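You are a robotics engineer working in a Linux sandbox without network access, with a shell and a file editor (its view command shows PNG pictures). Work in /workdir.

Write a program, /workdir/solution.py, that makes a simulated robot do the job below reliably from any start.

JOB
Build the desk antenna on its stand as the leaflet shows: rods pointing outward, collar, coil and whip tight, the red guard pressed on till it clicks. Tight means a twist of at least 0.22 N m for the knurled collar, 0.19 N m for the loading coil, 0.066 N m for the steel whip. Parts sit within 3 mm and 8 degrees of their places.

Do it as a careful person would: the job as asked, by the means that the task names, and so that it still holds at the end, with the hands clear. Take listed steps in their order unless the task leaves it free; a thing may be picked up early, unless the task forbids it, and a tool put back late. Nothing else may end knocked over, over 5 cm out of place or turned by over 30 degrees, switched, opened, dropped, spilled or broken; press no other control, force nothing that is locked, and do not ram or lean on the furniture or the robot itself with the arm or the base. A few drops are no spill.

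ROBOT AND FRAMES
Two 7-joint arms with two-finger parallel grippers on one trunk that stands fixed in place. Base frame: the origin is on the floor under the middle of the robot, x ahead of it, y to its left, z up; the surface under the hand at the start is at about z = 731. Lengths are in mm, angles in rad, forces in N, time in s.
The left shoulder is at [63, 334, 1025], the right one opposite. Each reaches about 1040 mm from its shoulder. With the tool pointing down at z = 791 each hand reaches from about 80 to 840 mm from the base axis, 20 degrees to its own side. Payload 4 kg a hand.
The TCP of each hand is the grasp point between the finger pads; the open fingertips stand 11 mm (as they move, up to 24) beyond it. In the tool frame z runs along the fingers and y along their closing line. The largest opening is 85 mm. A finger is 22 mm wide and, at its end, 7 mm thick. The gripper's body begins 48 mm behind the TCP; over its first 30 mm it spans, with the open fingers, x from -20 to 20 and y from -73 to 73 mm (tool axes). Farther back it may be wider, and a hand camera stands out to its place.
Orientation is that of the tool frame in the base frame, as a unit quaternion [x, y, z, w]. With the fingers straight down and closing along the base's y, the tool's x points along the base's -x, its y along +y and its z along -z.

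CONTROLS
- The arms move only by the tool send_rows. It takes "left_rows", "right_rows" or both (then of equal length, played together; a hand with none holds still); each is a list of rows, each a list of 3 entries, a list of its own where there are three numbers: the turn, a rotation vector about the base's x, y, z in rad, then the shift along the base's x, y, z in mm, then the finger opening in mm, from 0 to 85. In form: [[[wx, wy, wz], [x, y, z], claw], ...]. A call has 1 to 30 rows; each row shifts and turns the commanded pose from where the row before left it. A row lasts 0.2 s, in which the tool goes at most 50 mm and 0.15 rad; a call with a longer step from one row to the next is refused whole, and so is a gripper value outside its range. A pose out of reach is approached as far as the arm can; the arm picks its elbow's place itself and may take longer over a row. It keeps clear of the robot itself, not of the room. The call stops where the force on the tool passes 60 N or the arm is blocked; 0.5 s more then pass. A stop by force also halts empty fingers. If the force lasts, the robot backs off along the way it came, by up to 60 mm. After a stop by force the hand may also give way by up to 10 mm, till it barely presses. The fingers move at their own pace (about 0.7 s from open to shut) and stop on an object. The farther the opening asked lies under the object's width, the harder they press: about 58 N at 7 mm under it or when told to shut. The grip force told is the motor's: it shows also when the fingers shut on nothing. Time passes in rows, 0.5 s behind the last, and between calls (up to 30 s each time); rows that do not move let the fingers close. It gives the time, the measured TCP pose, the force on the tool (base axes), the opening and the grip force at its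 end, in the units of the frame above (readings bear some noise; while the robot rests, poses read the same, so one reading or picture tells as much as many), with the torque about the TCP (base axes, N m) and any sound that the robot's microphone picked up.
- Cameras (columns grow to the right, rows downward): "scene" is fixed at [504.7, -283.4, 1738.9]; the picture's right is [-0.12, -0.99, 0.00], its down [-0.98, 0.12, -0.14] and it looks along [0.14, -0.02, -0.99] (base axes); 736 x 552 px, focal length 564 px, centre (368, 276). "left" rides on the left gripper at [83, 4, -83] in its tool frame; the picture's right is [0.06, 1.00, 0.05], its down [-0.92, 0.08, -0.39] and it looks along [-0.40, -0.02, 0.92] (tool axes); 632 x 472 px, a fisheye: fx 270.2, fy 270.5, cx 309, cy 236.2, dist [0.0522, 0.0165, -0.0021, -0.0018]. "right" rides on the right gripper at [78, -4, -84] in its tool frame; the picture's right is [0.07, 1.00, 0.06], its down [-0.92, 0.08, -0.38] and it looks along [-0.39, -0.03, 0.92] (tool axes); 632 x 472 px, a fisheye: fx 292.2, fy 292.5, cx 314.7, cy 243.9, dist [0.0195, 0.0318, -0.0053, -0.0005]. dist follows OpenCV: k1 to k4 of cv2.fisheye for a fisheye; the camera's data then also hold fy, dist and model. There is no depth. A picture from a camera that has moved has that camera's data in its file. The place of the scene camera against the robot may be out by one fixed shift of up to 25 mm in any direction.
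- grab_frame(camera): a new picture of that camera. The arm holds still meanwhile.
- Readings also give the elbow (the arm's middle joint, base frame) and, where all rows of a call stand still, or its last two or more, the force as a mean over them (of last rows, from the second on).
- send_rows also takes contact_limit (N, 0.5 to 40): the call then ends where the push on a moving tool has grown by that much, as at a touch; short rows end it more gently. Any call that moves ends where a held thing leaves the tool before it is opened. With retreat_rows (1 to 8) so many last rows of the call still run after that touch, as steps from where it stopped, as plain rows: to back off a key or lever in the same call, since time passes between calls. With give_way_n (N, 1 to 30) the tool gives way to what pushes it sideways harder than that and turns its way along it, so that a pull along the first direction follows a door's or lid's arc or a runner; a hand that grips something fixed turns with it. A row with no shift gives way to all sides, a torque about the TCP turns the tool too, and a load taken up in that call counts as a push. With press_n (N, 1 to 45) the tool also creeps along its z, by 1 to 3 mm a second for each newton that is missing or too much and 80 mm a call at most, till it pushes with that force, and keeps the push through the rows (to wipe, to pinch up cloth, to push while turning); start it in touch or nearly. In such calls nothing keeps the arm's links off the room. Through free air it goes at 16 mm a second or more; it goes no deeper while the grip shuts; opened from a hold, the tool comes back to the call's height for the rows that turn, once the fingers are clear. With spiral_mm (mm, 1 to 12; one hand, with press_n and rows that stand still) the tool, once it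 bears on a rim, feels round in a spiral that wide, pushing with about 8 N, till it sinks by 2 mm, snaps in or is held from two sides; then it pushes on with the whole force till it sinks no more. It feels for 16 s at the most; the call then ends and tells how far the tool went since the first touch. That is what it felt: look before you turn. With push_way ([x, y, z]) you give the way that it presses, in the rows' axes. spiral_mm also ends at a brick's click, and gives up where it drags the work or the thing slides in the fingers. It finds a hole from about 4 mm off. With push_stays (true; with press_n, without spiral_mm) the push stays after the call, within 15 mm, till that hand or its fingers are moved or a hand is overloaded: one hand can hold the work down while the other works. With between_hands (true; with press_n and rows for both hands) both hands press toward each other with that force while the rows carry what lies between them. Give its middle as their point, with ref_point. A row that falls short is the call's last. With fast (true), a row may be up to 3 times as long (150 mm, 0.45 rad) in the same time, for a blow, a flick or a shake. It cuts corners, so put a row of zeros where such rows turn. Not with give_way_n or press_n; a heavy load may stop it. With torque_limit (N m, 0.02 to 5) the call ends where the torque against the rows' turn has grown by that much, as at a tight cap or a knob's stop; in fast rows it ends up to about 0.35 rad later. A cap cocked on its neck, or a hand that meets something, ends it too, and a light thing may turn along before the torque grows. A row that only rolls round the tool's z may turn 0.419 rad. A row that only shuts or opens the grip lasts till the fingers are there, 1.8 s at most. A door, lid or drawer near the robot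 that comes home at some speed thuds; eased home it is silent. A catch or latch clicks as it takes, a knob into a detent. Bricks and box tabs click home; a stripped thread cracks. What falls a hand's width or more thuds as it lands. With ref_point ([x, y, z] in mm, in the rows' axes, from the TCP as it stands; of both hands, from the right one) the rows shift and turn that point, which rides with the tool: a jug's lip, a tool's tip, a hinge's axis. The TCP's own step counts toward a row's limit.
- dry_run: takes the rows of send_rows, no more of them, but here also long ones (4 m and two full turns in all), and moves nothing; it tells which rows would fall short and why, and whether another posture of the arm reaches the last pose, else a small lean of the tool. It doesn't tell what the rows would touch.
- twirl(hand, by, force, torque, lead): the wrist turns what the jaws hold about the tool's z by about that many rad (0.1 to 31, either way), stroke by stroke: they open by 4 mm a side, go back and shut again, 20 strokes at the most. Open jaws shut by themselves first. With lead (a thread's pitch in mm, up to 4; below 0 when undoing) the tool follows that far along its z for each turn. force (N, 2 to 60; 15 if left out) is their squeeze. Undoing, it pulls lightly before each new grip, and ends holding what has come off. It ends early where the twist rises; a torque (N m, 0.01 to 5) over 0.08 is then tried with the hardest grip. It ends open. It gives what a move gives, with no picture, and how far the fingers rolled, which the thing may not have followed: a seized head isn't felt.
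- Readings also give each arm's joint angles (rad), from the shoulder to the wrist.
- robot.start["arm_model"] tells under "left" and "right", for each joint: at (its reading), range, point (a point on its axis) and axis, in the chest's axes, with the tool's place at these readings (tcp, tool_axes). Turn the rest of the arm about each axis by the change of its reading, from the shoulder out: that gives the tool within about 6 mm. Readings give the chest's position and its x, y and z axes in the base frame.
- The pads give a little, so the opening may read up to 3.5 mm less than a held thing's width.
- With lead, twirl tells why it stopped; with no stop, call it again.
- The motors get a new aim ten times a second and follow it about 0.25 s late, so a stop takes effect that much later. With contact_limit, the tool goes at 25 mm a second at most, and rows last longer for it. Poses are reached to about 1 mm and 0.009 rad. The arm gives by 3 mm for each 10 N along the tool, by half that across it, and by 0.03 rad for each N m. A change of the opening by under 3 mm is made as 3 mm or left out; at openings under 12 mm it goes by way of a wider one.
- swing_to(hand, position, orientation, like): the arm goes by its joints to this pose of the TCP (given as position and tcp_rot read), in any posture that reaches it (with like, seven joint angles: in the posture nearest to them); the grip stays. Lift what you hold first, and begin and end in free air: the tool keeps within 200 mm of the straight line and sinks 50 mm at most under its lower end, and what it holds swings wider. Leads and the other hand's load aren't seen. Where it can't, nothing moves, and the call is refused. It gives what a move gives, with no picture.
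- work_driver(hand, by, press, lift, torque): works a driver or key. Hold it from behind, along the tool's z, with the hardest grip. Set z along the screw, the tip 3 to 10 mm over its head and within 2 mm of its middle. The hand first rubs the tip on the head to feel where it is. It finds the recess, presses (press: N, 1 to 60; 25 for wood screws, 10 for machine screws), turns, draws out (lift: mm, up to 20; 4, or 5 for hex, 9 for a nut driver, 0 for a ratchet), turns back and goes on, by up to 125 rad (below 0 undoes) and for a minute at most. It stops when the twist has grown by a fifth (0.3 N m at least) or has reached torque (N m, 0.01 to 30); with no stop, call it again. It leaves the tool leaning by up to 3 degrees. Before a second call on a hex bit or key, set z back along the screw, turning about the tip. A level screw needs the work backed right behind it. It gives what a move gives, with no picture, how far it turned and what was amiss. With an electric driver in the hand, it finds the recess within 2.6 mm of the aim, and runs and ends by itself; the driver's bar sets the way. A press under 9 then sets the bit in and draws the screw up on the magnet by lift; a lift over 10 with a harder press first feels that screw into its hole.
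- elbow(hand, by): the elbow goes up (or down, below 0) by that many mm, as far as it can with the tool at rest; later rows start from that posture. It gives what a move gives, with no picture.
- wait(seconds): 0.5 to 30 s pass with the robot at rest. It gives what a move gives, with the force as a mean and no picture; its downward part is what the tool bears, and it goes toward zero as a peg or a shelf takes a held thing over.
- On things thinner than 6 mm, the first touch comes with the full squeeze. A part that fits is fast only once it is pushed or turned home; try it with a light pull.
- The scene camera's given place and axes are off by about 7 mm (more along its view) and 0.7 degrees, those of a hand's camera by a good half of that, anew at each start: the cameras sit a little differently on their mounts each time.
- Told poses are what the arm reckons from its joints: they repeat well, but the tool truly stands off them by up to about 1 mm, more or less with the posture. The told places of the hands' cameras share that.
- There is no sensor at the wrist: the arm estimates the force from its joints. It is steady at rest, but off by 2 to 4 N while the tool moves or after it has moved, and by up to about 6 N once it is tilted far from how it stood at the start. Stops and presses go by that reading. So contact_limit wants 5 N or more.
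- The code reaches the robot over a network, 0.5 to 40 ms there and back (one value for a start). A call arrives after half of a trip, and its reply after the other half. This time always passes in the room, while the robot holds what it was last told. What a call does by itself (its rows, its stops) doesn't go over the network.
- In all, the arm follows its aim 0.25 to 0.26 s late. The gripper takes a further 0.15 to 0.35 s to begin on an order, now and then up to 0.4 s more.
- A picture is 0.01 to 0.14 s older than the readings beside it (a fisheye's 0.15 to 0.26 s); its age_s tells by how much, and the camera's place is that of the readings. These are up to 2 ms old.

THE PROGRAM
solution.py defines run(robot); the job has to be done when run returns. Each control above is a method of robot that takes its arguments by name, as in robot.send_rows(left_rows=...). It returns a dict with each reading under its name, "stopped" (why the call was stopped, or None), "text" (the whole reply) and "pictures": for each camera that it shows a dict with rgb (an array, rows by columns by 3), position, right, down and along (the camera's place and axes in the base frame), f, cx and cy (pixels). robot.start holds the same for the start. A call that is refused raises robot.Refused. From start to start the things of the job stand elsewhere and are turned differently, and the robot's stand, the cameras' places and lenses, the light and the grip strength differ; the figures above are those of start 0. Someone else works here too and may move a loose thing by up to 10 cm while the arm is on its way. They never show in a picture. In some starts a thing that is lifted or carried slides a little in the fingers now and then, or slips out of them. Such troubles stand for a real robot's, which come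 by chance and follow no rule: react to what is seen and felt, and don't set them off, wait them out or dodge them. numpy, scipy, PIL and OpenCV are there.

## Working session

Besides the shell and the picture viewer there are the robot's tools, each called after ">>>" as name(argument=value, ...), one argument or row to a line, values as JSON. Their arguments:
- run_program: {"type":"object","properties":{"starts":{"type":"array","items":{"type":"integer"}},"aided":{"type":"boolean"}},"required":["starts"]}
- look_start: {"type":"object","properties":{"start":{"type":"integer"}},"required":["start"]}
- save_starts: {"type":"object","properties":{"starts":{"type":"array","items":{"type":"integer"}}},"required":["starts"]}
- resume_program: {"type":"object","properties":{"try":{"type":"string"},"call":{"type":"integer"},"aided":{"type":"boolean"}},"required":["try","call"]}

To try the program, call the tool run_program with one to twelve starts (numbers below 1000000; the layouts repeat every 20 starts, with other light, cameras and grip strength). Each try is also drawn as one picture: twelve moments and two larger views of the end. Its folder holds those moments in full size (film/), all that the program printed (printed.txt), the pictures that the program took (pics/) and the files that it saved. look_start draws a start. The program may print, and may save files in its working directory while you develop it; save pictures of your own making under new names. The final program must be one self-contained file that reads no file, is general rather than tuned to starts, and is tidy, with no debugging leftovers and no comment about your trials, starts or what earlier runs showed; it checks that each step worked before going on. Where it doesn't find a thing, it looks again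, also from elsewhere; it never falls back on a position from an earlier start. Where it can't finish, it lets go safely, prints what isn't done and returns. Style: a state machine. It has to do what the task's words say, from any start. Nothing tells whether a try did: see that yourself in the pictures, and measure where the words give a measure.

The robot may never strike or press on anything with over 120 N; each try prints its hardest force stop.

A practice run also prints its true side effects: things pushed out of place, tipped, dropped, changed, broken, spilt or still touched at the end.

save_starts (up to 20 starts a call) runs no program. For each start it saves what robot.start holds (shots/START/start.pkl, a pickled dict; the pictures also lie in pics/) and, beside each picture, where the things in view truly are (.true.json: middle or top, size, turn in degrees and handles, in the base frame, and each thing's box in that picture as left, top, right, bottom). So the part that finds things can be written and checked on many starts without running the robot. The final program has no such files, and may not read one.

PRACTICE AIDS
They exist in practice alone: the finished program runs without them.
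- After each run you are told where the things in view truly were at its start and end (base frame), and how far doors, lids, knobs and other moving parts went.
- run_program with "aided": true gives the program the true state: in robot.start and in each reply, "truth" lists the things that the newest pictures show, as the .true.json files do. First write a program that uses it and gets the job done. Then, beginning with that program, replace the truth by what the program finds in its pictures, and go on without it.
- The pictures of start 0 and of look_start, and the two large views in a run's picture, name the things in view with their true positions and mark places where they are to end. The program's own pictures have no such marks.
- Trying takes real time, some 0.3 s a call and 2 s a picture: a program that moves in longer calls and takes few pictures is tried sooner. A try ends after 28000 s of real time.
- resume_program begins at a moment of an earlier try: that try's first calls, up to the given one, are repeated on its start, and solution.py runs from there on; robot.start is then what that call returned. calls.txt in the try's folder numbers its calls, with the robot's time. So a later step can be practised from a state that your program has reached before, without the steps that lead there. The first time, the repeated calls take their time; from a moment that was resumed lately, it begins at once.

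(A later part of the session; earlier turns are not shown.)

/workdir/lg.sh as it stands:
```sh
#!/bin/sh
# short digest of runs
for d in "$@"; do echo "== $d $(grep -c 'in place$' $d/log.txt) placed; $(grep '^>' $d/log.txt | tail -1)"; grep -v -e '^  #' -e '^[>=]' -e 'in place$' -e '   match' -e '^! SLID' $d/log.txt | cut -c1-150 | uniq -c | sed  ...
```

```bash
cd /workdir && ls && ls runs | tail -30 && N=14 ./lg.sh runs/028* 2>&1 | cut -c1-220 | head -230
```

```text
build.sh
cal0.npy
cal10.npy
dev.py
devtail.py
e1.py
e10.py
e11.py
e13.py
e14.py
e15.py
e16.py
e17.py
e18.py
e19.py
e2.py
e3.py
e4.py
e5.py
e6.py
e7.py
e8.py
e9.py
ed.py
exp.py
fin.py
hd.py
lg.sh
lib0.py
lib1.py
m1.py
m2.py
mont.py
pics
prod.py
runs
sh.sh
shots
showtrue.py
solution.py
src
src_020
start0
t1.py
t10.py
t11.py
t12.py
t13.py
t14.py
t15.py
t16.py
t17.py
t18.py
t19.py
t2.py
t20.py
t21.py
t22.py
t23.py
t24.py
t25.py
t26.py
t27.py
t28.py
t29.py
t3.py
t30.py
t31.py
t32.py
t33.py
t34.py
t35.py
t36.py
t37.py
t38.py
t39.py
t4.py
t40.py
t41.py
t42.py
t43.py
t44.py
t45.py
t46.py
t47.py
t48.py
t49.py
t5.py
t50.py
t6.py
t7.py
t8.py
t9.py
tw.py
v
vis0.py
xtra1.py
023_start8
025_start10
026_start0
026_start11
026_start12
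026_start13
026_start14
026_start18
026_start2
026_start8
027_start14
027_start15
027_start16
027_start17
027_start18
027_start19
027_start3
027_start4
027_start7
027_start9
028_start100
028_start101
028_start102
028_start103
028_start104
028_start105
028_start106
028_start108
028_start111
028_start112
== runs/028_start100 12 placed; > withdraw guard call 2092 cpu 112 wall 2364
! INJECTED DROP coil call 1088 height 181
coil, carry: the part slipped out of the fingers
! INJECTED DROP guard call 2039 height 53
guard, carry: the part slipped out of the fingers
The antenna is built.
== runs/028_start101 8 placed; > withdraw insulator call 7338 cpu 257 wall 2603
sleeve, pick: the sleeve is no longer where it was
! INJECTED DROP collar call 244 height 183
collar, carry: the part slipped out of the fingers
insulator, pick: no free way for the arm
insulator, search: the arm was stopped: stopped in row 9 (right hand): the arm was blocked (hand on the other arm); the commanded pose is now the meas
      4 insulator, carry: no free way for the arm
! INJECTED DROP insulator call 3949 height 114
insulator, carry: the part slipped out of the fingers
      4 insulator, pick: no free way for the arm
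Stopped: no free way for the arm. Not done: insulator, coil, whip, guard
== runs/028_start102 12 placed; > withdraw guard call 1197 cpu 171 wall 2551
sleeve, pick: the sleeve is no longer where it was
hub, pick: the hub is no longer where it was
! INJECTED DROP disc call 305 height 91
disc, carry: the part slipped out of the fingers
insulator, pick: the insulator is no longer where it was
! INJECTED DROP insulator call 659 height 162
insulator, carry: the part slipped out of the fingers
coil, set_down: the part slipped out of the fingers
coil, carry: the part slipped out of the fingers
! INJECTED DROP whip call 960 height 50
whip, carry: the part slipped out of the fingers
! INJECTED DROP guard call 1128 height 290
guard, carry: the part slipped out of the fingers
The antenna is built.
== runs/028_start103 0 placed; > survey sleeve call 1489 cpu 11 wall 315
     11 sleeve, survey: no free way for the arm
Stopped: no free way for the arm. Not done: sleeve, hub, rod, rod, rod, rod, disc, collar, insulator, coil, whip, guard
== runs/028_start104 12 placed; > withdraw guard call 1507 cpu 305 wall 2573
! -> [0.325, 0.003, 0.56, 1.782, 2.684, -0.452, -2.588]
collar, pick: no free way for the arm
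! UNFLIP right 534 [1.148, 0.473, 1.164, 1.239, 2.866, -1.555, -1.651]
! -> [-0.421, 0.021, -0.199, 1.77, -0.424, 0.435, 0.522]
collar, carry: the part slipped out of the fingers
! INJECTED DROP insulator call 772 height 174
insulator, carry: the part slipped out of the fingers
      8 insulator, choose: no way to take hold of the insulator
insulator, carry: the part slipped out of the fingers
! INJECTED DROP coil call 1135 height 97
coil, carry: the part slipped out of the fingers
! INJECTED DROP whip call 1306 height 79
whip, carry: the part slipped out of the fingers
The antenna is built.
== runs/028_start105 12 placed; > withdraw guard call 956 cpu 128 wall 2016
sleeve, choose: the coil is no longer where it was
! INJECTED DROP collar call 321 height 44
collar, carry: the part slipped out of the fingers
! INJECTED DROP coil call 532 height 97
coil, carry: the part slipped out of the fingers
! INJECTED DROP whip call 682 height 170
whip, carry: the part slipped out of the fingers
! INJECTED DROP guard call 887 height 297
guard, carry: the part slipped out of the fingers
The antenna is built.
== runs/028_start106 12 placed; > withdraw guard call 978 cpu 151 wall 2060
! INJECTED DROP collar call 264 height 135
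collar, carry: the part slipped out of the fingers
! INJECTED DROP insulator call 515 height 101
insulator, carry: the part slipped out of the fingers
! INJECTED DROP coil call 600 height 45
coil, carry: the part slipped out of the fingers
! INJECTED DROP whip call 756 height 51
whip, carry: the part slipped out of the fingers
! INJECTED DROP guard call 905 height 278
guard, carry: the part slipped out of the fingers
The antenna is built.
== runs/028_start108 12 placed; > withdraw guard call 1170 cpu 191 wall 2231
rod, carry: the part slipped out of the fingers
disc, pick: the disc is no longer where it was
! INJECTED DROP collar call 460 height 159
collar, carry: the part slipped out of the fingers
! INJECTED DROP coil call 699 height 159
coil, carry: the part slipped out of the fingers
! UNFLIP right 734 [0.616, 0.37, -0.344, 1.543, -2.169, -1.728, 1.044]
! -> [0.616, 0.37, -0.344, 1.543, -2.169, -1.728, 1.044]
coil, pick: no free way for the arm
! UNFLIP right 866 [0.072, 0.164, -0.834, 1.518, -2.587, -1.571, 2.222]
! -> [-0.592, 0.031, -0.374, 1.759, -0.41, 0.44, 0.51]
! INJECTED DROP whip call 989 height 51
whip, carry: the part slipped out of the fingers
The antenna is built.
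== runs/028_start111 8 placed; > withdraw insulator call 993 cpu 206 wall 1552
! INJECTED DROP sleeve call 114 height 207
sleeve, carry: the part slipped out of the fingers
! INJECTED DROP rod call 231 height 200
rod, carry: the part slipped out of the fingers
! INJECTED DROP insulator call 520 height 182
insulator, carry: the part slipped out of the fingers
      2 insulator, pick: the fingers shut to 0 mm instead of 25
insulator, pick: the insulator is no longer where it was
insulator, choose: no way to take hold of the insulator
insulator, pick: the arm does not reach its aim
      3 insulator, choose: no way to take hold of the insulator
Stopped: the insulator was not found. Not done: insulator, coil, whip, guard
== runs/028_start112 12 placed; > withdraw guard call 1500 cpu 193 wall 2221
hub, pick: the hub is no longer where it was
! INJECTED DROP insulator call 392 height 57
insulator, carry: the part slipped out of the fingers
! INJECTED DROP whip call 590 height 109
whip, carry: the part slipped out of the fingers
whip, steady: the arm was stopped: stopped in row 19 (left hand): the force on the tool passed its limit at 87 N (the readings are from after the stop
whip, pick: the fingers shut to 0 mm instead of 4
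! INJECTED DROP guard call 1456 height 83
guard, carry: the part slipped out of the fingers
The antenna is built.
```

```bash
cd /workdir && wc -l src/* && cat src/a_head.py src/f_arm.py
```

```text
    85 src/a_head.py
   128 src/b_shapes.py
    60 src/c_kit.py
   292 src/d_sight.py
   222 src/e_find.py
   225 src/f_arm.py
   293 src/g_room.py
   137 src/h_plan.py
   867 src/i_job.py
  2309 total
"""Builds the desk antenna on its stand with the right arm.

Lengths are in mm, angles in rad unless a name says otherwise. The parts are found by fitting
solid models to pictures of the hand camera, whose mounting is first calibrated on the stand.
"""
import contextlib
import copy
import itertools
import math
from dataclasses import dataclass, field, replace
from enum import Enum
from functools import cached_property

import cv2
import numpy as np
from scipy import ndimage
from scipy.spatial import cKDTree
from scipy.spatial.transform import Rotation

DEG = math.pi / 180
EX, EY, EZ = np.eye(3)


# ---------------------------------------------------------------- geometry

def turn(vector):
    """Rotation matrix of a rotation vector."""
    return cv2.Rodrigues(np.asarray(vector, float))[0]


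def turn_vector(matrix):
    return Rotation.from_matrix(matrix).as_rotvec()


def unit(v):
    return v / (np.linalg.norm(v, axis=-1, keepdims=True) + 1e-12)


def length(v):
    return float(np.linalg.norm(v))


def wrap(angle, period=2 * math.pi):
    return (angle + period / 2) % period - period / 2


def level(angle):
    """Horizontal unit vector."""
    return np.array([math.cos(angle), math.sin(angle), 0.0])


def bearing(v):
    return math.atan2(v[1], v[0])


def angle_between(a, b):
    return math.atan2(length(np.cross(a, b)), float(a @ b))


def turn_onto(a, b):
    """The smallest rotation that takes direction a to direction b."""
    return turn(unit(np.cross(a, b)) * angle_between(a, b))


@dataclass(frozen=True, eq=False)
class Pose:
    p: np.ndarray
    R: np.ndarray = field(default_factory=lambda: np.eye(3))

    def __call__(self, points):
        return np.asarray(points) @ self.R.T + self.p

    def __mul__(self, other):
        return Pose(self(other.p), self.R @ other.R)

    def inverse(self):
        return Pose(-self.p @ self.R, self.R.T)

    def shifted(self, by):
        return Pose(self.p + by, self.R)

    def turned(self, matrix, about):
        return Pose(about + matrix @ (self.p - about), matrix @ self.R)



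# ---------------------------------------------------------------- the arm

SHOULDER, LEFT_SHOULDER = np.array([[61.0, -335.0, 1025.0], [61.0, 335.0, 1025.0]])
UPPER_ARM, FOREARM, WRIST_TO_TCP = 420.8, 314.4, 309.5
FINGERS_DOWN = np.diag([1.0, -1.0, -1.0])
OPEN, SHUT = 85.0, 0.0


class Trouble(Exception):
    """A step went wrong and may be tried again."""


class NoWay(Trouble):
    """The arm cannot get to a pose, and has not moved."""


class CannotFinish(Exception):
    """There is no way to go on."""


def stacked(poses):
    return np.array([pose.p for pose in poses]), np.array([pose.R for pose in poses])


def dot(a, b):
    return (a * b).sum(-1)


def postures(tools):
    """The arm at each tool pose, with the elbow swung to many places.

    Gives the elbows, the sizes of the seven joint angles, and how unlikely each posture is:
    the arm keeps its joints near their middles.
    """
    p, R = stacked(tools)
    wrists = p - WRIST_TO_TCP * R[:, :, 2] - SHOULDER
    span = np.clip(np.linalg.norm(wrists, axis=1, keepdims=True), 245, 734)
    along = (UPPER_ARM ** 2 - FOREARM ** 2 + span ** 2) / (2 * span)
    right, swings = unit(np.cross(wrists, EZ)), np.arange(-60, 91, 15).reshape(-1, 1, 1) * DEG
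    out = np.cos(swings) * np.cross(right, unit(wrists)) + np.sin(swings) * right
    elbows = along * unit(wrists) + np.sqrt(UPPER_ARM ** 2 - along ** 2) * out
    link, hinge, cosines = EZ, EY, []
    for following in (unit(elbows), unit(wrists - elbows), R[:, :, 2]):
        across = unit(np.cross(link, following))
        cosines += [dot(hinge, across), dot(link, following)]
        link, hinge = following, across
    joints = np.arccos(np.clip([*cosines, -dot(hinge, R[:, :, 1])], -1, 1))
    effort = (joints ** 2).sum(0)
    return SHOULDER + elbows, joints, effort - effort.min(0)


def least_bend(joints, unlikely):
    """How nearly straight the wrist may be. It may flip over when it passes through there."""
    return np.where(unlikely < 0.8, joints[5], np.inf).min(0)


def excess(value, easy, limit):
    """A cost that grows from 0 at an easy value to 10 at the limit, and is endless beyond."""
    part = np.maximum((value - easy) / (limit - easy), 0)
    return np.where(part > 1, np.inf, 10 * part ** 2)


def strain(tools, straightest=0.22):
    """How awkward each tool pose is for the arm."""
    p, R = stacked(tools)
    wrists = p - WRIST_TO_TCP * R[:, :, 2]
    span = np.linalg.norm(wrists - SHOULDER, axis=1)
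    _, joints, unlikely = postures(tools)
    roll, bend, spin = joints[4:]
    costs = excess(roll, 1.1, 2.5) + excess(bend, 1.7, 1.98) + excess(spin, 1.5, 2.75) + unlikely
    return (costs.min(0) + excess(least_bend(joints, unlikely), 0.6, straightest)
            + excess(span, 680, 729) + excess(span, 360, 280) + excess(wrists[:, 0], 260, 170))


def hand(spin, lean=np.zeros(3)):
    """The tool's axes: fingers down, spun about the vertical, then leant by a rotation vector."""
    return turn(lean) @ turn(spin * EZ) @ FINGERS_DOWN


def lean_of(tool):
    return unit(np.cross(-EZ, tool.R[:, 2])) * angle_between(-EZ, tool.R[:, 2])


def spin_of(tool, near=0.0):
    """The hand's spin, counted so that the wrist's last joint is within half a turn of an angle."""
    middle = bearing(tool.p - WRIST_TO_TCP * tool.R[:, 2] - SHOULDER) + near
    return middle + wrap(bearing(turn(-lean_of(tool)) @ tool.R[:, 0]) - middle)


def within_reach(pose, span=712.0):
    """The pose, drawn in level toward the shoulder as far as the arm needs."""
    wrist = pose.p - WRIST_TO_TCP * pose.R[:, 2] - SHOULDER
    over = length(wrist[:2]) - math.sqrt(max(span ** 2 - wrist[2] ** 2, 1e4))
    return pose.shifted(-max(over, 0) * level(bearing(wrist)))


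def straight(a, b, step, angle=0.13):
    """The poses after a on the straight way to b."""
    swing = turn_vector(b.R @ a.R.T)
    count = max(1, math.ceil(length(b.p - a.p) / step), math.ceil(length(swing) / angle))
    return [Pose(a.p + t * (b.p - a.p), turn(t * swing) @ a.R) for t in np.arange(1, count + 1) / count]


class Arm:
    """One of the robot's arms. The left one is worked through its mirror image, as if it were the right one."""

    def __init__(self, robot, bench, side):
        self.robot, self.bench, self.side, self.reply = robot, bench, side, robot.start
        self.mirror = np.array([1.0, 1.0 if side == 'right' else -1.0, 1.0])
        self.asked = OPEN
        self.strength = 58.0
        self.heard = ''

    def reading(self, name):
        return self.reply[f'{self.side}_{name}']

    @property
    def tool(self):
        axes = Rotation.from_quat(self.reading('tcp_rot')).as_matrix()
        return Pose(self.mirror * self.reading('position'), axes * np.outer(self.mirror, self.mirror))

    @property
    def spin(self):
        return spin_of(self.tool, self.reading('joint angles')[6])

    @property
    def flipped(self):
        roll, bend = self.reading('joint angles')[4:6]
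        return abs(roll) > math.pi / 2 and bend < 0

    @property
    def width(self):
        return self.reading('grip_width')

    @property
    def force(self):
        return self.mirror * self.reading('ft_force')

    def moment(self, axis):
        """The torque on the tool about a vertical axis, in N m."""
        return self.reading('wrist_torque')[2] + np.cross(self.tool.p - axis, self.force)[2] / 1000

    def look(self):
        picture = self.robot.grab_frame(camera=self.side)['pictures'][self.side]
        return View(picture, self.tool, self.width, self.bench)

    def unflip(self):
        """Swings a flipped wrist back, at a pose high over the bench."""
        axes = hand(0, -55 * DEG * EY) * np.outer(self.mirror, self.mirror)
        for like in (self.reading('joint angles'), [0, 0, 0, 1.7, 0, 0.5, 0]):
            with contextlib.suppress(self.robot.Refused):
                self.reply = self.robot.swing_to(hand=self.side, position=(self.mirror * [620, -400, 1200]).tolist(),
                                                 orientation=Rotation.from_matrix(axes).as_quat().tolist(), like=list(like))

    def rows(self, path):
        return [[(turn_vector(b.R @ a.R.T) * self.mirror * self.mirror[1]).tolist(), ((b.p - a.p) * self.mirror).tolist(),
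                 float(self.asked)] for a, b in zip([self.tool, *path], path)]

    def follow(self, path, rest=0, **options):
        """Takes the tool through some poses. Tells whether a limit among the options ended that."""
        path = [pose for a, b in zip([self.tool, *path], path) for pose in straight(a, b, 49.5, 0.148)]
        rows = self.rows([*path, *[path[-1]] * rest])
        for first in range(0, len(rows), 30):
            width = self.width
            self.reply = self.robot.send_rows(**{self.side + '_rows': rows[first:first + 30]}, **options)
            self.heard += str(self.reply.get('heard') or '')
            stopped = self.reply['stopped']
            if stopped and 'left the tool' in stopped and self.width < width - 2:
                self.reply = self.robot.wait(seconds=1)
                raise Trouble('the part slipped out of the fingers')
            if stopped and not options:
                raise Trouble('the arm was stopped: ' + stopped)
            if stopped:
                return True
        return False

    def can_follow(self, path):
        answer = self.robot.dry_run(**{self.side + '_rows': self.rows(path[::-(len(path) // 30 + 1)][::-1])})
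        return self.side + ' hand would fall short' not in answer

    def rise(self, by):
        self.follow([within_reach(pose, 730) for pose in straight(self.tool, self.tool.shifted(by * EZ), 15)], rest=1)

    def shift(self, by, step=25.0, **options):
        return self.follow(straight(self.tool, self.tool.shifted(by), step), **options)

    def give(self):
        """The level shift that eases the sideways force on a tool that presses down."""
        return 0.2 * self.force * [1, 1, 0] * (self.force[2] > 10)

    def lift_off(self):
        """Takes a downward push off, till the tool is clear."""
        clear = self.tool.p[2] + 5
        for _ in range(20):
            if self.tool.p[2] < clear:
                self.shift(self.give() + 6 * EZ, contact_limit=40)

    def stay(self, rows, **options):
        return self.follow([self.tool] * rows, **options)

    def grip(self, opening):
        self.asked = min(max(opening, SHUT), OPEN)
        self.stay(1)

    def squeeze(self, width, force):
        self.grip(width - 7 * force / self.strength)

    def take(self, width):
        self.grip(SHUT)
        self.strength = max(self.reading('grip_force'), 25)
        if not max(width - 3.5, 2) < self.width < width + 2:
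            raise Trouble(f'the fingers shut to {self.width:.0f} mm instead of {width:.0f}')

    def settle(self, goal, within=0.3):
        """Corrects the small errors that the sticking joints leave after a move."""
        for _ in range(7):
            tool = self.tool
            off, swing = goal.p - tool.p, turn_vector(goal.R @ tool.R.T)
            if length(off * [1, 1, 0.4]) < within and length(swing) < within / 35:
                return
            gain = 1.0 if length(off) > 2.5 or length(swing) > 0.03 else 0.65
            self.follow(straight(tool, Pose(tool.p + gain * off, turn(gain * swing) @ tool.R), 20))
        if length(goal.p - self.tool.p) > 3:
            raise Trouble('the arm does not reach its aim')
```

```bash
cd /workdir && cat src/g_room.py
```

```text
# ---------------------------------------------------------------- keeping clear

def spheres(boxes, margin):
    """Rows of x, y, z and radius that fill boxes, with their corners."""
    rows = []
    for box in boxes:
        radius = (box.high - box.low).min() / 2
        ticks = [np.linspace(low + radius, high - radius, math.ceil((high - low) / radius - 1.01))
                 for low, high in zip(box.low, box.high)]
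        rows += [[*centre, radius + margin] for centre in itertools.product(*ticks)]
        rows += [[*corner, margin] for corner in box.lattice((), 1)]
    return np.array(rows)


HAND_BODY = np.vstack([
    spheres([Box([-19, -70, -86], [19, 70, -48])], 1.0),
    spheres([Box([-55, -18, -125], [-30, 18, -85]), Box([62, -16, -140], [100, 16, -82]),
             Box([38, -47, -172], [78, 47, -138])], 5.0),
    [[0, 0, -115, 48], [0, 0, -150, 52], *([0, 0, -z, 60] for z in (190, 230, 270, 310))]])


class Obstacles:
    def __init__(self, points, table):
        self.tree, self.table = cKDTree(points), table

    def mirrored(self, more=np.zeros((0, 3))):
        """The obstacles, with some more points, as the left arm has them."""
        return Obstacles(np.vstack([self.tree.data, more]) * [1, -1, 1], self.table)

    def gaps(self, centres, radii):
        """The least gap, up to 30 mm, of each set of spheres."""
        gaps = np.full(centres.shape[:2], 30.0)
        for size in np.unique(np.ceil(radii / 20)):
            chosen = np.ceil(radii / 20) == size
            gaps[:, chosen] = self.tree.query(centres[:, chosen], distance_upper_bound=20 * size + 30)[0] - radii[chosen]
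        return np.minimum(gaps.min(1), 30.0)

    def clearance(self, tools, openings, load=np.zeros((0, 4)), airborne=False):
        """The gap that the arm, the hand and its load keep at each tool pose, with the fingers within some openings."""
        p, R = stacked(tools)
        openings = np.linspace(np.min(openings), np.max(openings), 1 + math.ceil((np.ptp(openings) - 2) / 30))
        balls = np.vstack([HAND_BODY, *(spheres(finger_boxes(opening), 0.5) for opening in openings), load])
        centres = p[:, None] + balls[:, :3] @ R.transpose(0, 2, 1)
        wrists = p - WRIST_TO_TCP * R[:, :, 2]
        elbows, _, unlikely = postures(tools)
        swings = np.clip(unlikely.argmin(0) + [[-1], [2]], 0, len(elbows) - 1)
        forearm = np.stack([wrists + t * (elbow - wrists) for elbow in elbows[swings, range(len(p))] for t in (0.2, 0.4, 0.6)], 1)
        heights = (centres[..., 2] - balls[:, 3] - self.table)[:, :None if airborne else len(HAND_BODY)]
        return np.min([self.gaps(centres, balls[:, 3]), self.gaps(forearm, np.full(6, 60.0)), heights.min(1)], 0)


class Room:
    """What stands on the table: the known things, and a height map of everything else."""
    CELL = 4.0

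    def __init__(self, bench):
        self.bench, self.things = bench, []
        self.grid = np.dstack(np.meshgrid(np.arange(100, 1200, self.CELL), np.arange(-1200, 450, self.CELL), indexing='ij'))
        self.bare = np.zeros(self.grid.shape[:2], bool)
        self.clutter = np.zeros((0, 3))

    def surface(self, thing):
        return thing.pose(thing.kind.shape.hull * self.bench.scale)

    def at_height(self, cells, height):
        return np.column_stack([self.grid[cells], np.zeros(cells.sum()) + self.bench.table + height])

    def distance_to(self, points):
        """How far each cell is from the nearest of some points, seen from above."""
        free = np.ones(self.bare.shape, np.uint8)
        cells = np.round((points[:, :2] - self.grid[0, 0]) / self.CELL).astype(int)
        free[tuple(np.clip(cells, 0, np.array(free.shape) - 1).T)] = 0
        return self.CELL * cv2.distanceTransform(free, cv2.DIST_L2, 5)

    def carve(self, views):
        """Maps the unknown things: space is free where some picture shows bare table through it."""
        def hidden(cells, height):
            cells = cells.copy()
            for view in views:
                if cells.any():
                    cells[cells] = sample(view.bare, view.project(self.at_height(cells, height))) == 0
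            return cells

        taken = hidden(np.ones_like(self.bare), 2)
        known = np.vstack([self.surface(thing)[thing.kind.shape.hull[:, 0] < thing.kind.size + 6] for thing in self.things])
        taken = ndimage.binary_opening(taken & (self.distance_to(known) > 10), np.ones((3, 3)), border_value=1)
        self.bare = ~taken
        taken = ndimage.binary_erosion(taken, border_value=1)
        taken &= ~np.logical_and.accumulate(taken, 0)            # the floor before the table's edge
        limit = self.height_limit(taken, views)
        layers = []
        for height in np.arange(4, 330, 6.0):
            above = hidden(taken, height + 14) & (limit > height + 6)
            layers.append(self.at_height(taken & ~(above & ndimage.binary_erosion(taken, border_value=1)), height))
            taken = above
        self.clutter = np.vstack(layers)

    def height_limit(self, taken, views):
        """Things on the table are low, but for the white leaflets that lean back at its far side."""
        back = np.logical_and.accumulate(taken[::-1], 0)[::-1]
        depth = self.CELL * np.cumsum(back, 0)
        points = self.at_height(back, 10)
        light, seen = np.zeros((2, len(points)))
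        for view in views:
            pixels = view.project(points)
            weight = sample(view.clear, pixels) * unit(view.camera.p - points)[:, 2] ** 8
            light, seen = light + weight * (sample(view.rgb, pixels).min(1) > 0.6 * TABLE_GREY), seen + weight
        dark = np.zeros(back.shape, np.float32)
        dark[back] = light < 0.5 * seen
        dark = ndimage.maximum_filter(ndimage.uniform_filter(dark, 7) > 0.6, 9)
        slope = 12 + 1.55 * ndimage.maximum_filter(depth, (1, 11))
        return np.where(back, np.maximum(slope, 105 * dark), 105)

    def obstacles(self, *without, also=()):
        things = [thing for thing in (*self.things, *also) if thing not in without]
        things += [Thing(ROD, rod.pose * Pose(np.zeros(3), turn(play * 3 * DEG))) for play in (EY, -EY, EZ, -EZ)
                   for rod in things if rod.kind is ROD and rod.pose.p[2] > self.bench.table + 50]
        return Obstacles(np.vstack([self.clutter, np.zeros((1, 3)), *map(self.surface, things)]), self.bench.table)

    def free_spots(self, thing, site, count):
        """Roomy places within easy reach, and off the stand's site, to put a thing down; the handiest first."""
        others = np.vstack([self.surface(other) for other in self.things if other is not thing])
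        room = np.minimum(self.distance_to(others), self.distance_to(self.at_height(~self.bare, 0)))
        room -= thing.kind.shape.radius
        reach, to_stand, to_thing = (np.linalg.norm(self.grid - p[:2], axis=2) for p in (SHOULDER, site, thing.pose.p))
        cost = (excess(room, 70, 10) + excess(reach, 560, 690) + excess(reach, 420, 300) + excess(to_stand, 250, 170)
                + to_thing / 100 + to_stand / 200)
        spots = []
        while len(spots) < count and np.isfinite(cost.min()):
            spot = self.grid[np.unravel_index(cost.argmin(), cost.shape)]
            cost[np.linalg.norm(self.grid - spot, axis=2) < 70] = np.inf
            spots.append(np.array([*spot, 0]))
        return spots

    def best_slide(self, stand, movable):
        """A straight slide of the stand to a roomy place that both hands reach; only movable things may be in its way."""
        foot, scale, others = stand.pose.p, self.bench.scale, self.obstacles(stand, *movable).tree.data
        room = self.distance_to(others) - 60 * scale
        cells = [(foot[:2] + share * (self.grid - foot[:2]) - self.grid[0, 0]) / self.CELL for share in np.linspace(0.2, 1, 12)]
        narrowest = np.min([sample(room, at[..., ::-1]) for at in cells], 0)
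        left, right, far = (np.linalg.norm(self.grid - p[:2], axis=2) for p in (LEFT_SHOULDER, SHOULDER, foot))
        cost = (excess(narrowest, 20, 4) + excess(room, 120, 65) + excess(left, 940, 1025) + excess(right, 420, 330)
                + excess(right, 640, 700) + far / 50 + 3 * (far > 42))
        best = self.grid[np.unravel_index(cost.argmin(), cost.shape)]
        return np.array([*(best - foot[:2]), 0]) * np.isfinite(cost.min())


def routes(start, spin, goal, step):
    """Ways from one tool pose to another, the lowest first: up, across, and down. The hand turns on top, or all along."""
    turns = np.array([[spin, *lean_of(start)], [spin_of(goal), *lean_of(goal)]])
    span = max(712.0, *(length(pose.p - WRIST_TO_TCP * pose.R[:, 2] - SHOULDER) + 0.01 for pose in (start, goal)))
    across = length((goal.p - start.p)[:2])
    climb = goal.p[2] - start.p[2]
    options = [(rise, 0, short) for rise in (0, 30, 70) for short in (130, 210) if rise < climb and short < across]
    options += [(max(climb, 0) + rise, max(-climb, 0) + rise, across) for rise in (0, 25, 55, 90, 130, 180, 240, 310)]
    for all_along, (first, last, short) in itertools.product((False, True), options):
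        turning_point = goal.p + (start.p - goal.p) * short / (across + 1e-9)
        corners = np.array([start.p, start.p + first * EZ, [*turning_point[:2], start.p[2] + first],
                            [*turning_point[:2], goal.p[2] + last], goal.p + last * EZ, goal.p])
        legs = np.linalg.norm(np.diff(corners, axis=0), axis=1)
        shares = np.cumsum([0, all_along * legs[0], legs[1], legs[2], legs[3] + 1, all_along * legs[4]])
        states = np.hstack([corners, turns[0] + np.outer(shares / shares[-1], turns[1] - turns[0])])
        path = [start]
        for a, b in zip(states, states[1:]):
            count = math.ceil(max(length((b - a)[:3]) / step, length((b - a)[3:]) / 0.11) - 1e-3)
            for state in np.linspace(a, b, count + 1)[1:]:
                path += straight(path[-1], within_reach(Pose(state[:3], hand(state[3], state[4:])), span), 49)
        yield path[1:] or [goal]


def free_way(arm, goal, opening, obstacles, load=np.zeros((0, 4))):
    """The lowest way to a pose that is free and within the arm's reach; it is slow where it is narrow."""
    start, openings = arm.tool, (arm.width, arm.width if len(load) else opening)
    ends = obstacles.clearance([start, goal], openings, load, True) - 0.5

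    def needed(pose, margin):
        apart = [length((pose.p - end.p)[:2]) + 40 * length(pose.R - end.R) for end in (start, goal)]
        return min(12 + margin, *(np.minimum(ends, margin) + 0.15 * np.array(apart)))

    def spare(poses, margin):
        gaps = obstacles.clearance(poses, openings, load, True)
        return gaps, min(gap - needed(pose, margin) for gap, pose in zip(gaps, poses))

    def beside(end, margin):
        """The nearest pose by an end of the way from which the hand can go straight up."""
        for far, way in [(0, 0), *itertools.product((15, 30, 50, 80), range(0, 360, 30))]:
            via = end.shifted(far * level(way * DEG))
            poses = [*straight(end, via, 7), *straight(via, via.shifted(200 * EZ), 7)]
            if spare([within_reach(pose, 730) for pose in poses], margin)[1] >= 0:
                return within_reach(via, 730)
        return end

    def ways(margin):
        step = 32 if len(load) else 48
        yield from routes(start, arm.spin, goal, step)
        first, last = beside(start, margin), beside(goal, margin)
        for route in routes(first, arm.spin, last, step):
            yield [*straight(start, first, step), *route, *straight(last, goal, step)]

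    for margin, bend in itertools.product((5, 0.8), (0.25, 0)):
        for path in ways(margin):
            bends = least_bend(*postures([start, *path])[1:])
            if bends.min() < min(bend, 0.8 * bends[0], 0.8 * bends[-1]):
                continue
            gaps, left = spare([start, *path], margin)
            legs = list(zip([start, *path], path, np.minimum(gaps[1:], gaps[:-1]) < 29))
            narrows = [start, *(pose for a, b, narrow in legs if narrow for pose in straight(a, b, 7, 0.05))]
            if left >= 0 and spare(narrows, margin)[1] >= 0 and arm.can_follow(path):
                return [pose for a, b, narrow in legs for pose in straight(a, b, 17 if narrow else 49)]
    raise NoWay('no free way for the arm')


def move(arm, goal, opening, obstacles, load=np.zeros((0, 4))):
    """Takes an arm to a pose on a free way, and once more if it comes there with its wrist flipped."""
    def go(pose):
        path = free_way(arm, pose, opening, obstacles, load)
        arm.asked = opening
        arm.follow(path, rest=2)

    if not len(load) and arm.asked != opening and obstacles.clearance([arm.tool], (arm.width, opening), airborne=True) > 3:
        arm.grip(opening)
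    go(goal)
    if arm.flipped:
        with contextlib.suppress(NoWay):
            go(within_reach(Pose(np.array([*goal.p[:2], obstacles.table + 400]), goal.R)))
            arm.unflip()
        go(goal)


class Helper:
    """The left arm. It waits aside, and presses on the stand's foot so that the stand does not turn along."""
    ASIDE = Pose(np.array([470.0, -440.0, 1080.0]), hand(-10 * DEG, -15 * DEG * EY))
    PUSH = 30               # in N
    REACH = 1005            # how far from its shoulder the stand may be

    def __init__(self, arm, room):
        self.arm, self.room = arm, room
        self.way_back = []

    @property
    def holding(self):
        return bool(self.way_back) and self.arm.force[2] > self.PUSH / 3

    def park(self):
        move(self.arm, self.ASIDE, SHUT, self.room.obstacles().mirrored())

    def approaches(self, stand, obstacles):
        """Ways for the fingertips in under the rods and onto the foot, the best first."""
        scale, options = self.room.bench.scale, []
        for way, lean, roll in itertools.product(range(-60, 151, 6), (50, 60, 70), (0, -30, 30, -60, 60)):
            inward = level(way * DEG)
            R = hand((way + roll) * DEG, lean * DEG * np.cross(inward, EZ))
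            corner = R @ [-11, -np.sign(round(R[2, 1], 3)) * 7.5, fingertip(SHUT)]
            over = Pose(stand.pose.p * self.arm.mirror + scale * (22 * EZ - 41 * inward) + 6 * EZ - corner, R)
            options.append([over.shifted(-back * R[:, 2]) for back in range(120, -1, -20)])
        costs = np.maximum(*(strain([poses[i] for poses in options], -0.5) for i in (0, -1)))
        for i in np.flatnonzero(np.isfinite(costs)):
            costs[i] += 2 * excess(obstacles.clearance(options[i], SHUT).min(), 16, 3)
        return [options[i] for i in np.argsort(costs)[:40:4] if np.isfinite(costs[i])]

    def hold(self, stand):
        arm = self.arm
        other_hand = [stand.pose.p + radius * Cone.ring(radius, 10) + (height + 120 * self.room.bench.scale) * EZ
                      for radius, height in ((35, 0), (55, 35), (80, 65), (110, 100), (110, 130), (110, 170))]
        post = [thing for thing in self.room.things if thing.kind in (STAND, SLEEVE)]
        obstacles = self.room.obstacles(*post).mirrored(np.vstack(other_hand))
        for approach in self.approaches(stand, obstacles):
            with contextlib.suppress(NoWay):
                path = free_way(arm, approach[0], SHUT, obstacles) + approach
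                if arm.can_follow(path):
                    self.way_back, arm.asked = [arm.tool, *path][::-1], SHUT
                    arm.follow(path[:-1])
                    arm.settle(path[-1], 1.5)
                    self.press()
                    return

    def press(self):
        """The push leans toward the shoulder, or the stretched arm would shove the stand away."""
        arm = self.arm
        way = unit(0.4 * level(bearing(SHOULDER - arm.tool.p)) - EZ) * arm.mirror
        for _ in range(3):
            if self.way_back and not self.holding:
                arm.stay(6, press_n=self.PUSH, push_way=way.tolist(), push_stays=True)

    def leave(self):
        arm, path = self.arm, self.way_back
        if path:
            arm.lift_off()
            arm.follow(path[np.argmin([length(pose.p - arm.tool.p) for pose in path]):])
            self.way_back = []
            with contextlib.suppress(NoWay):
                self.park()
```

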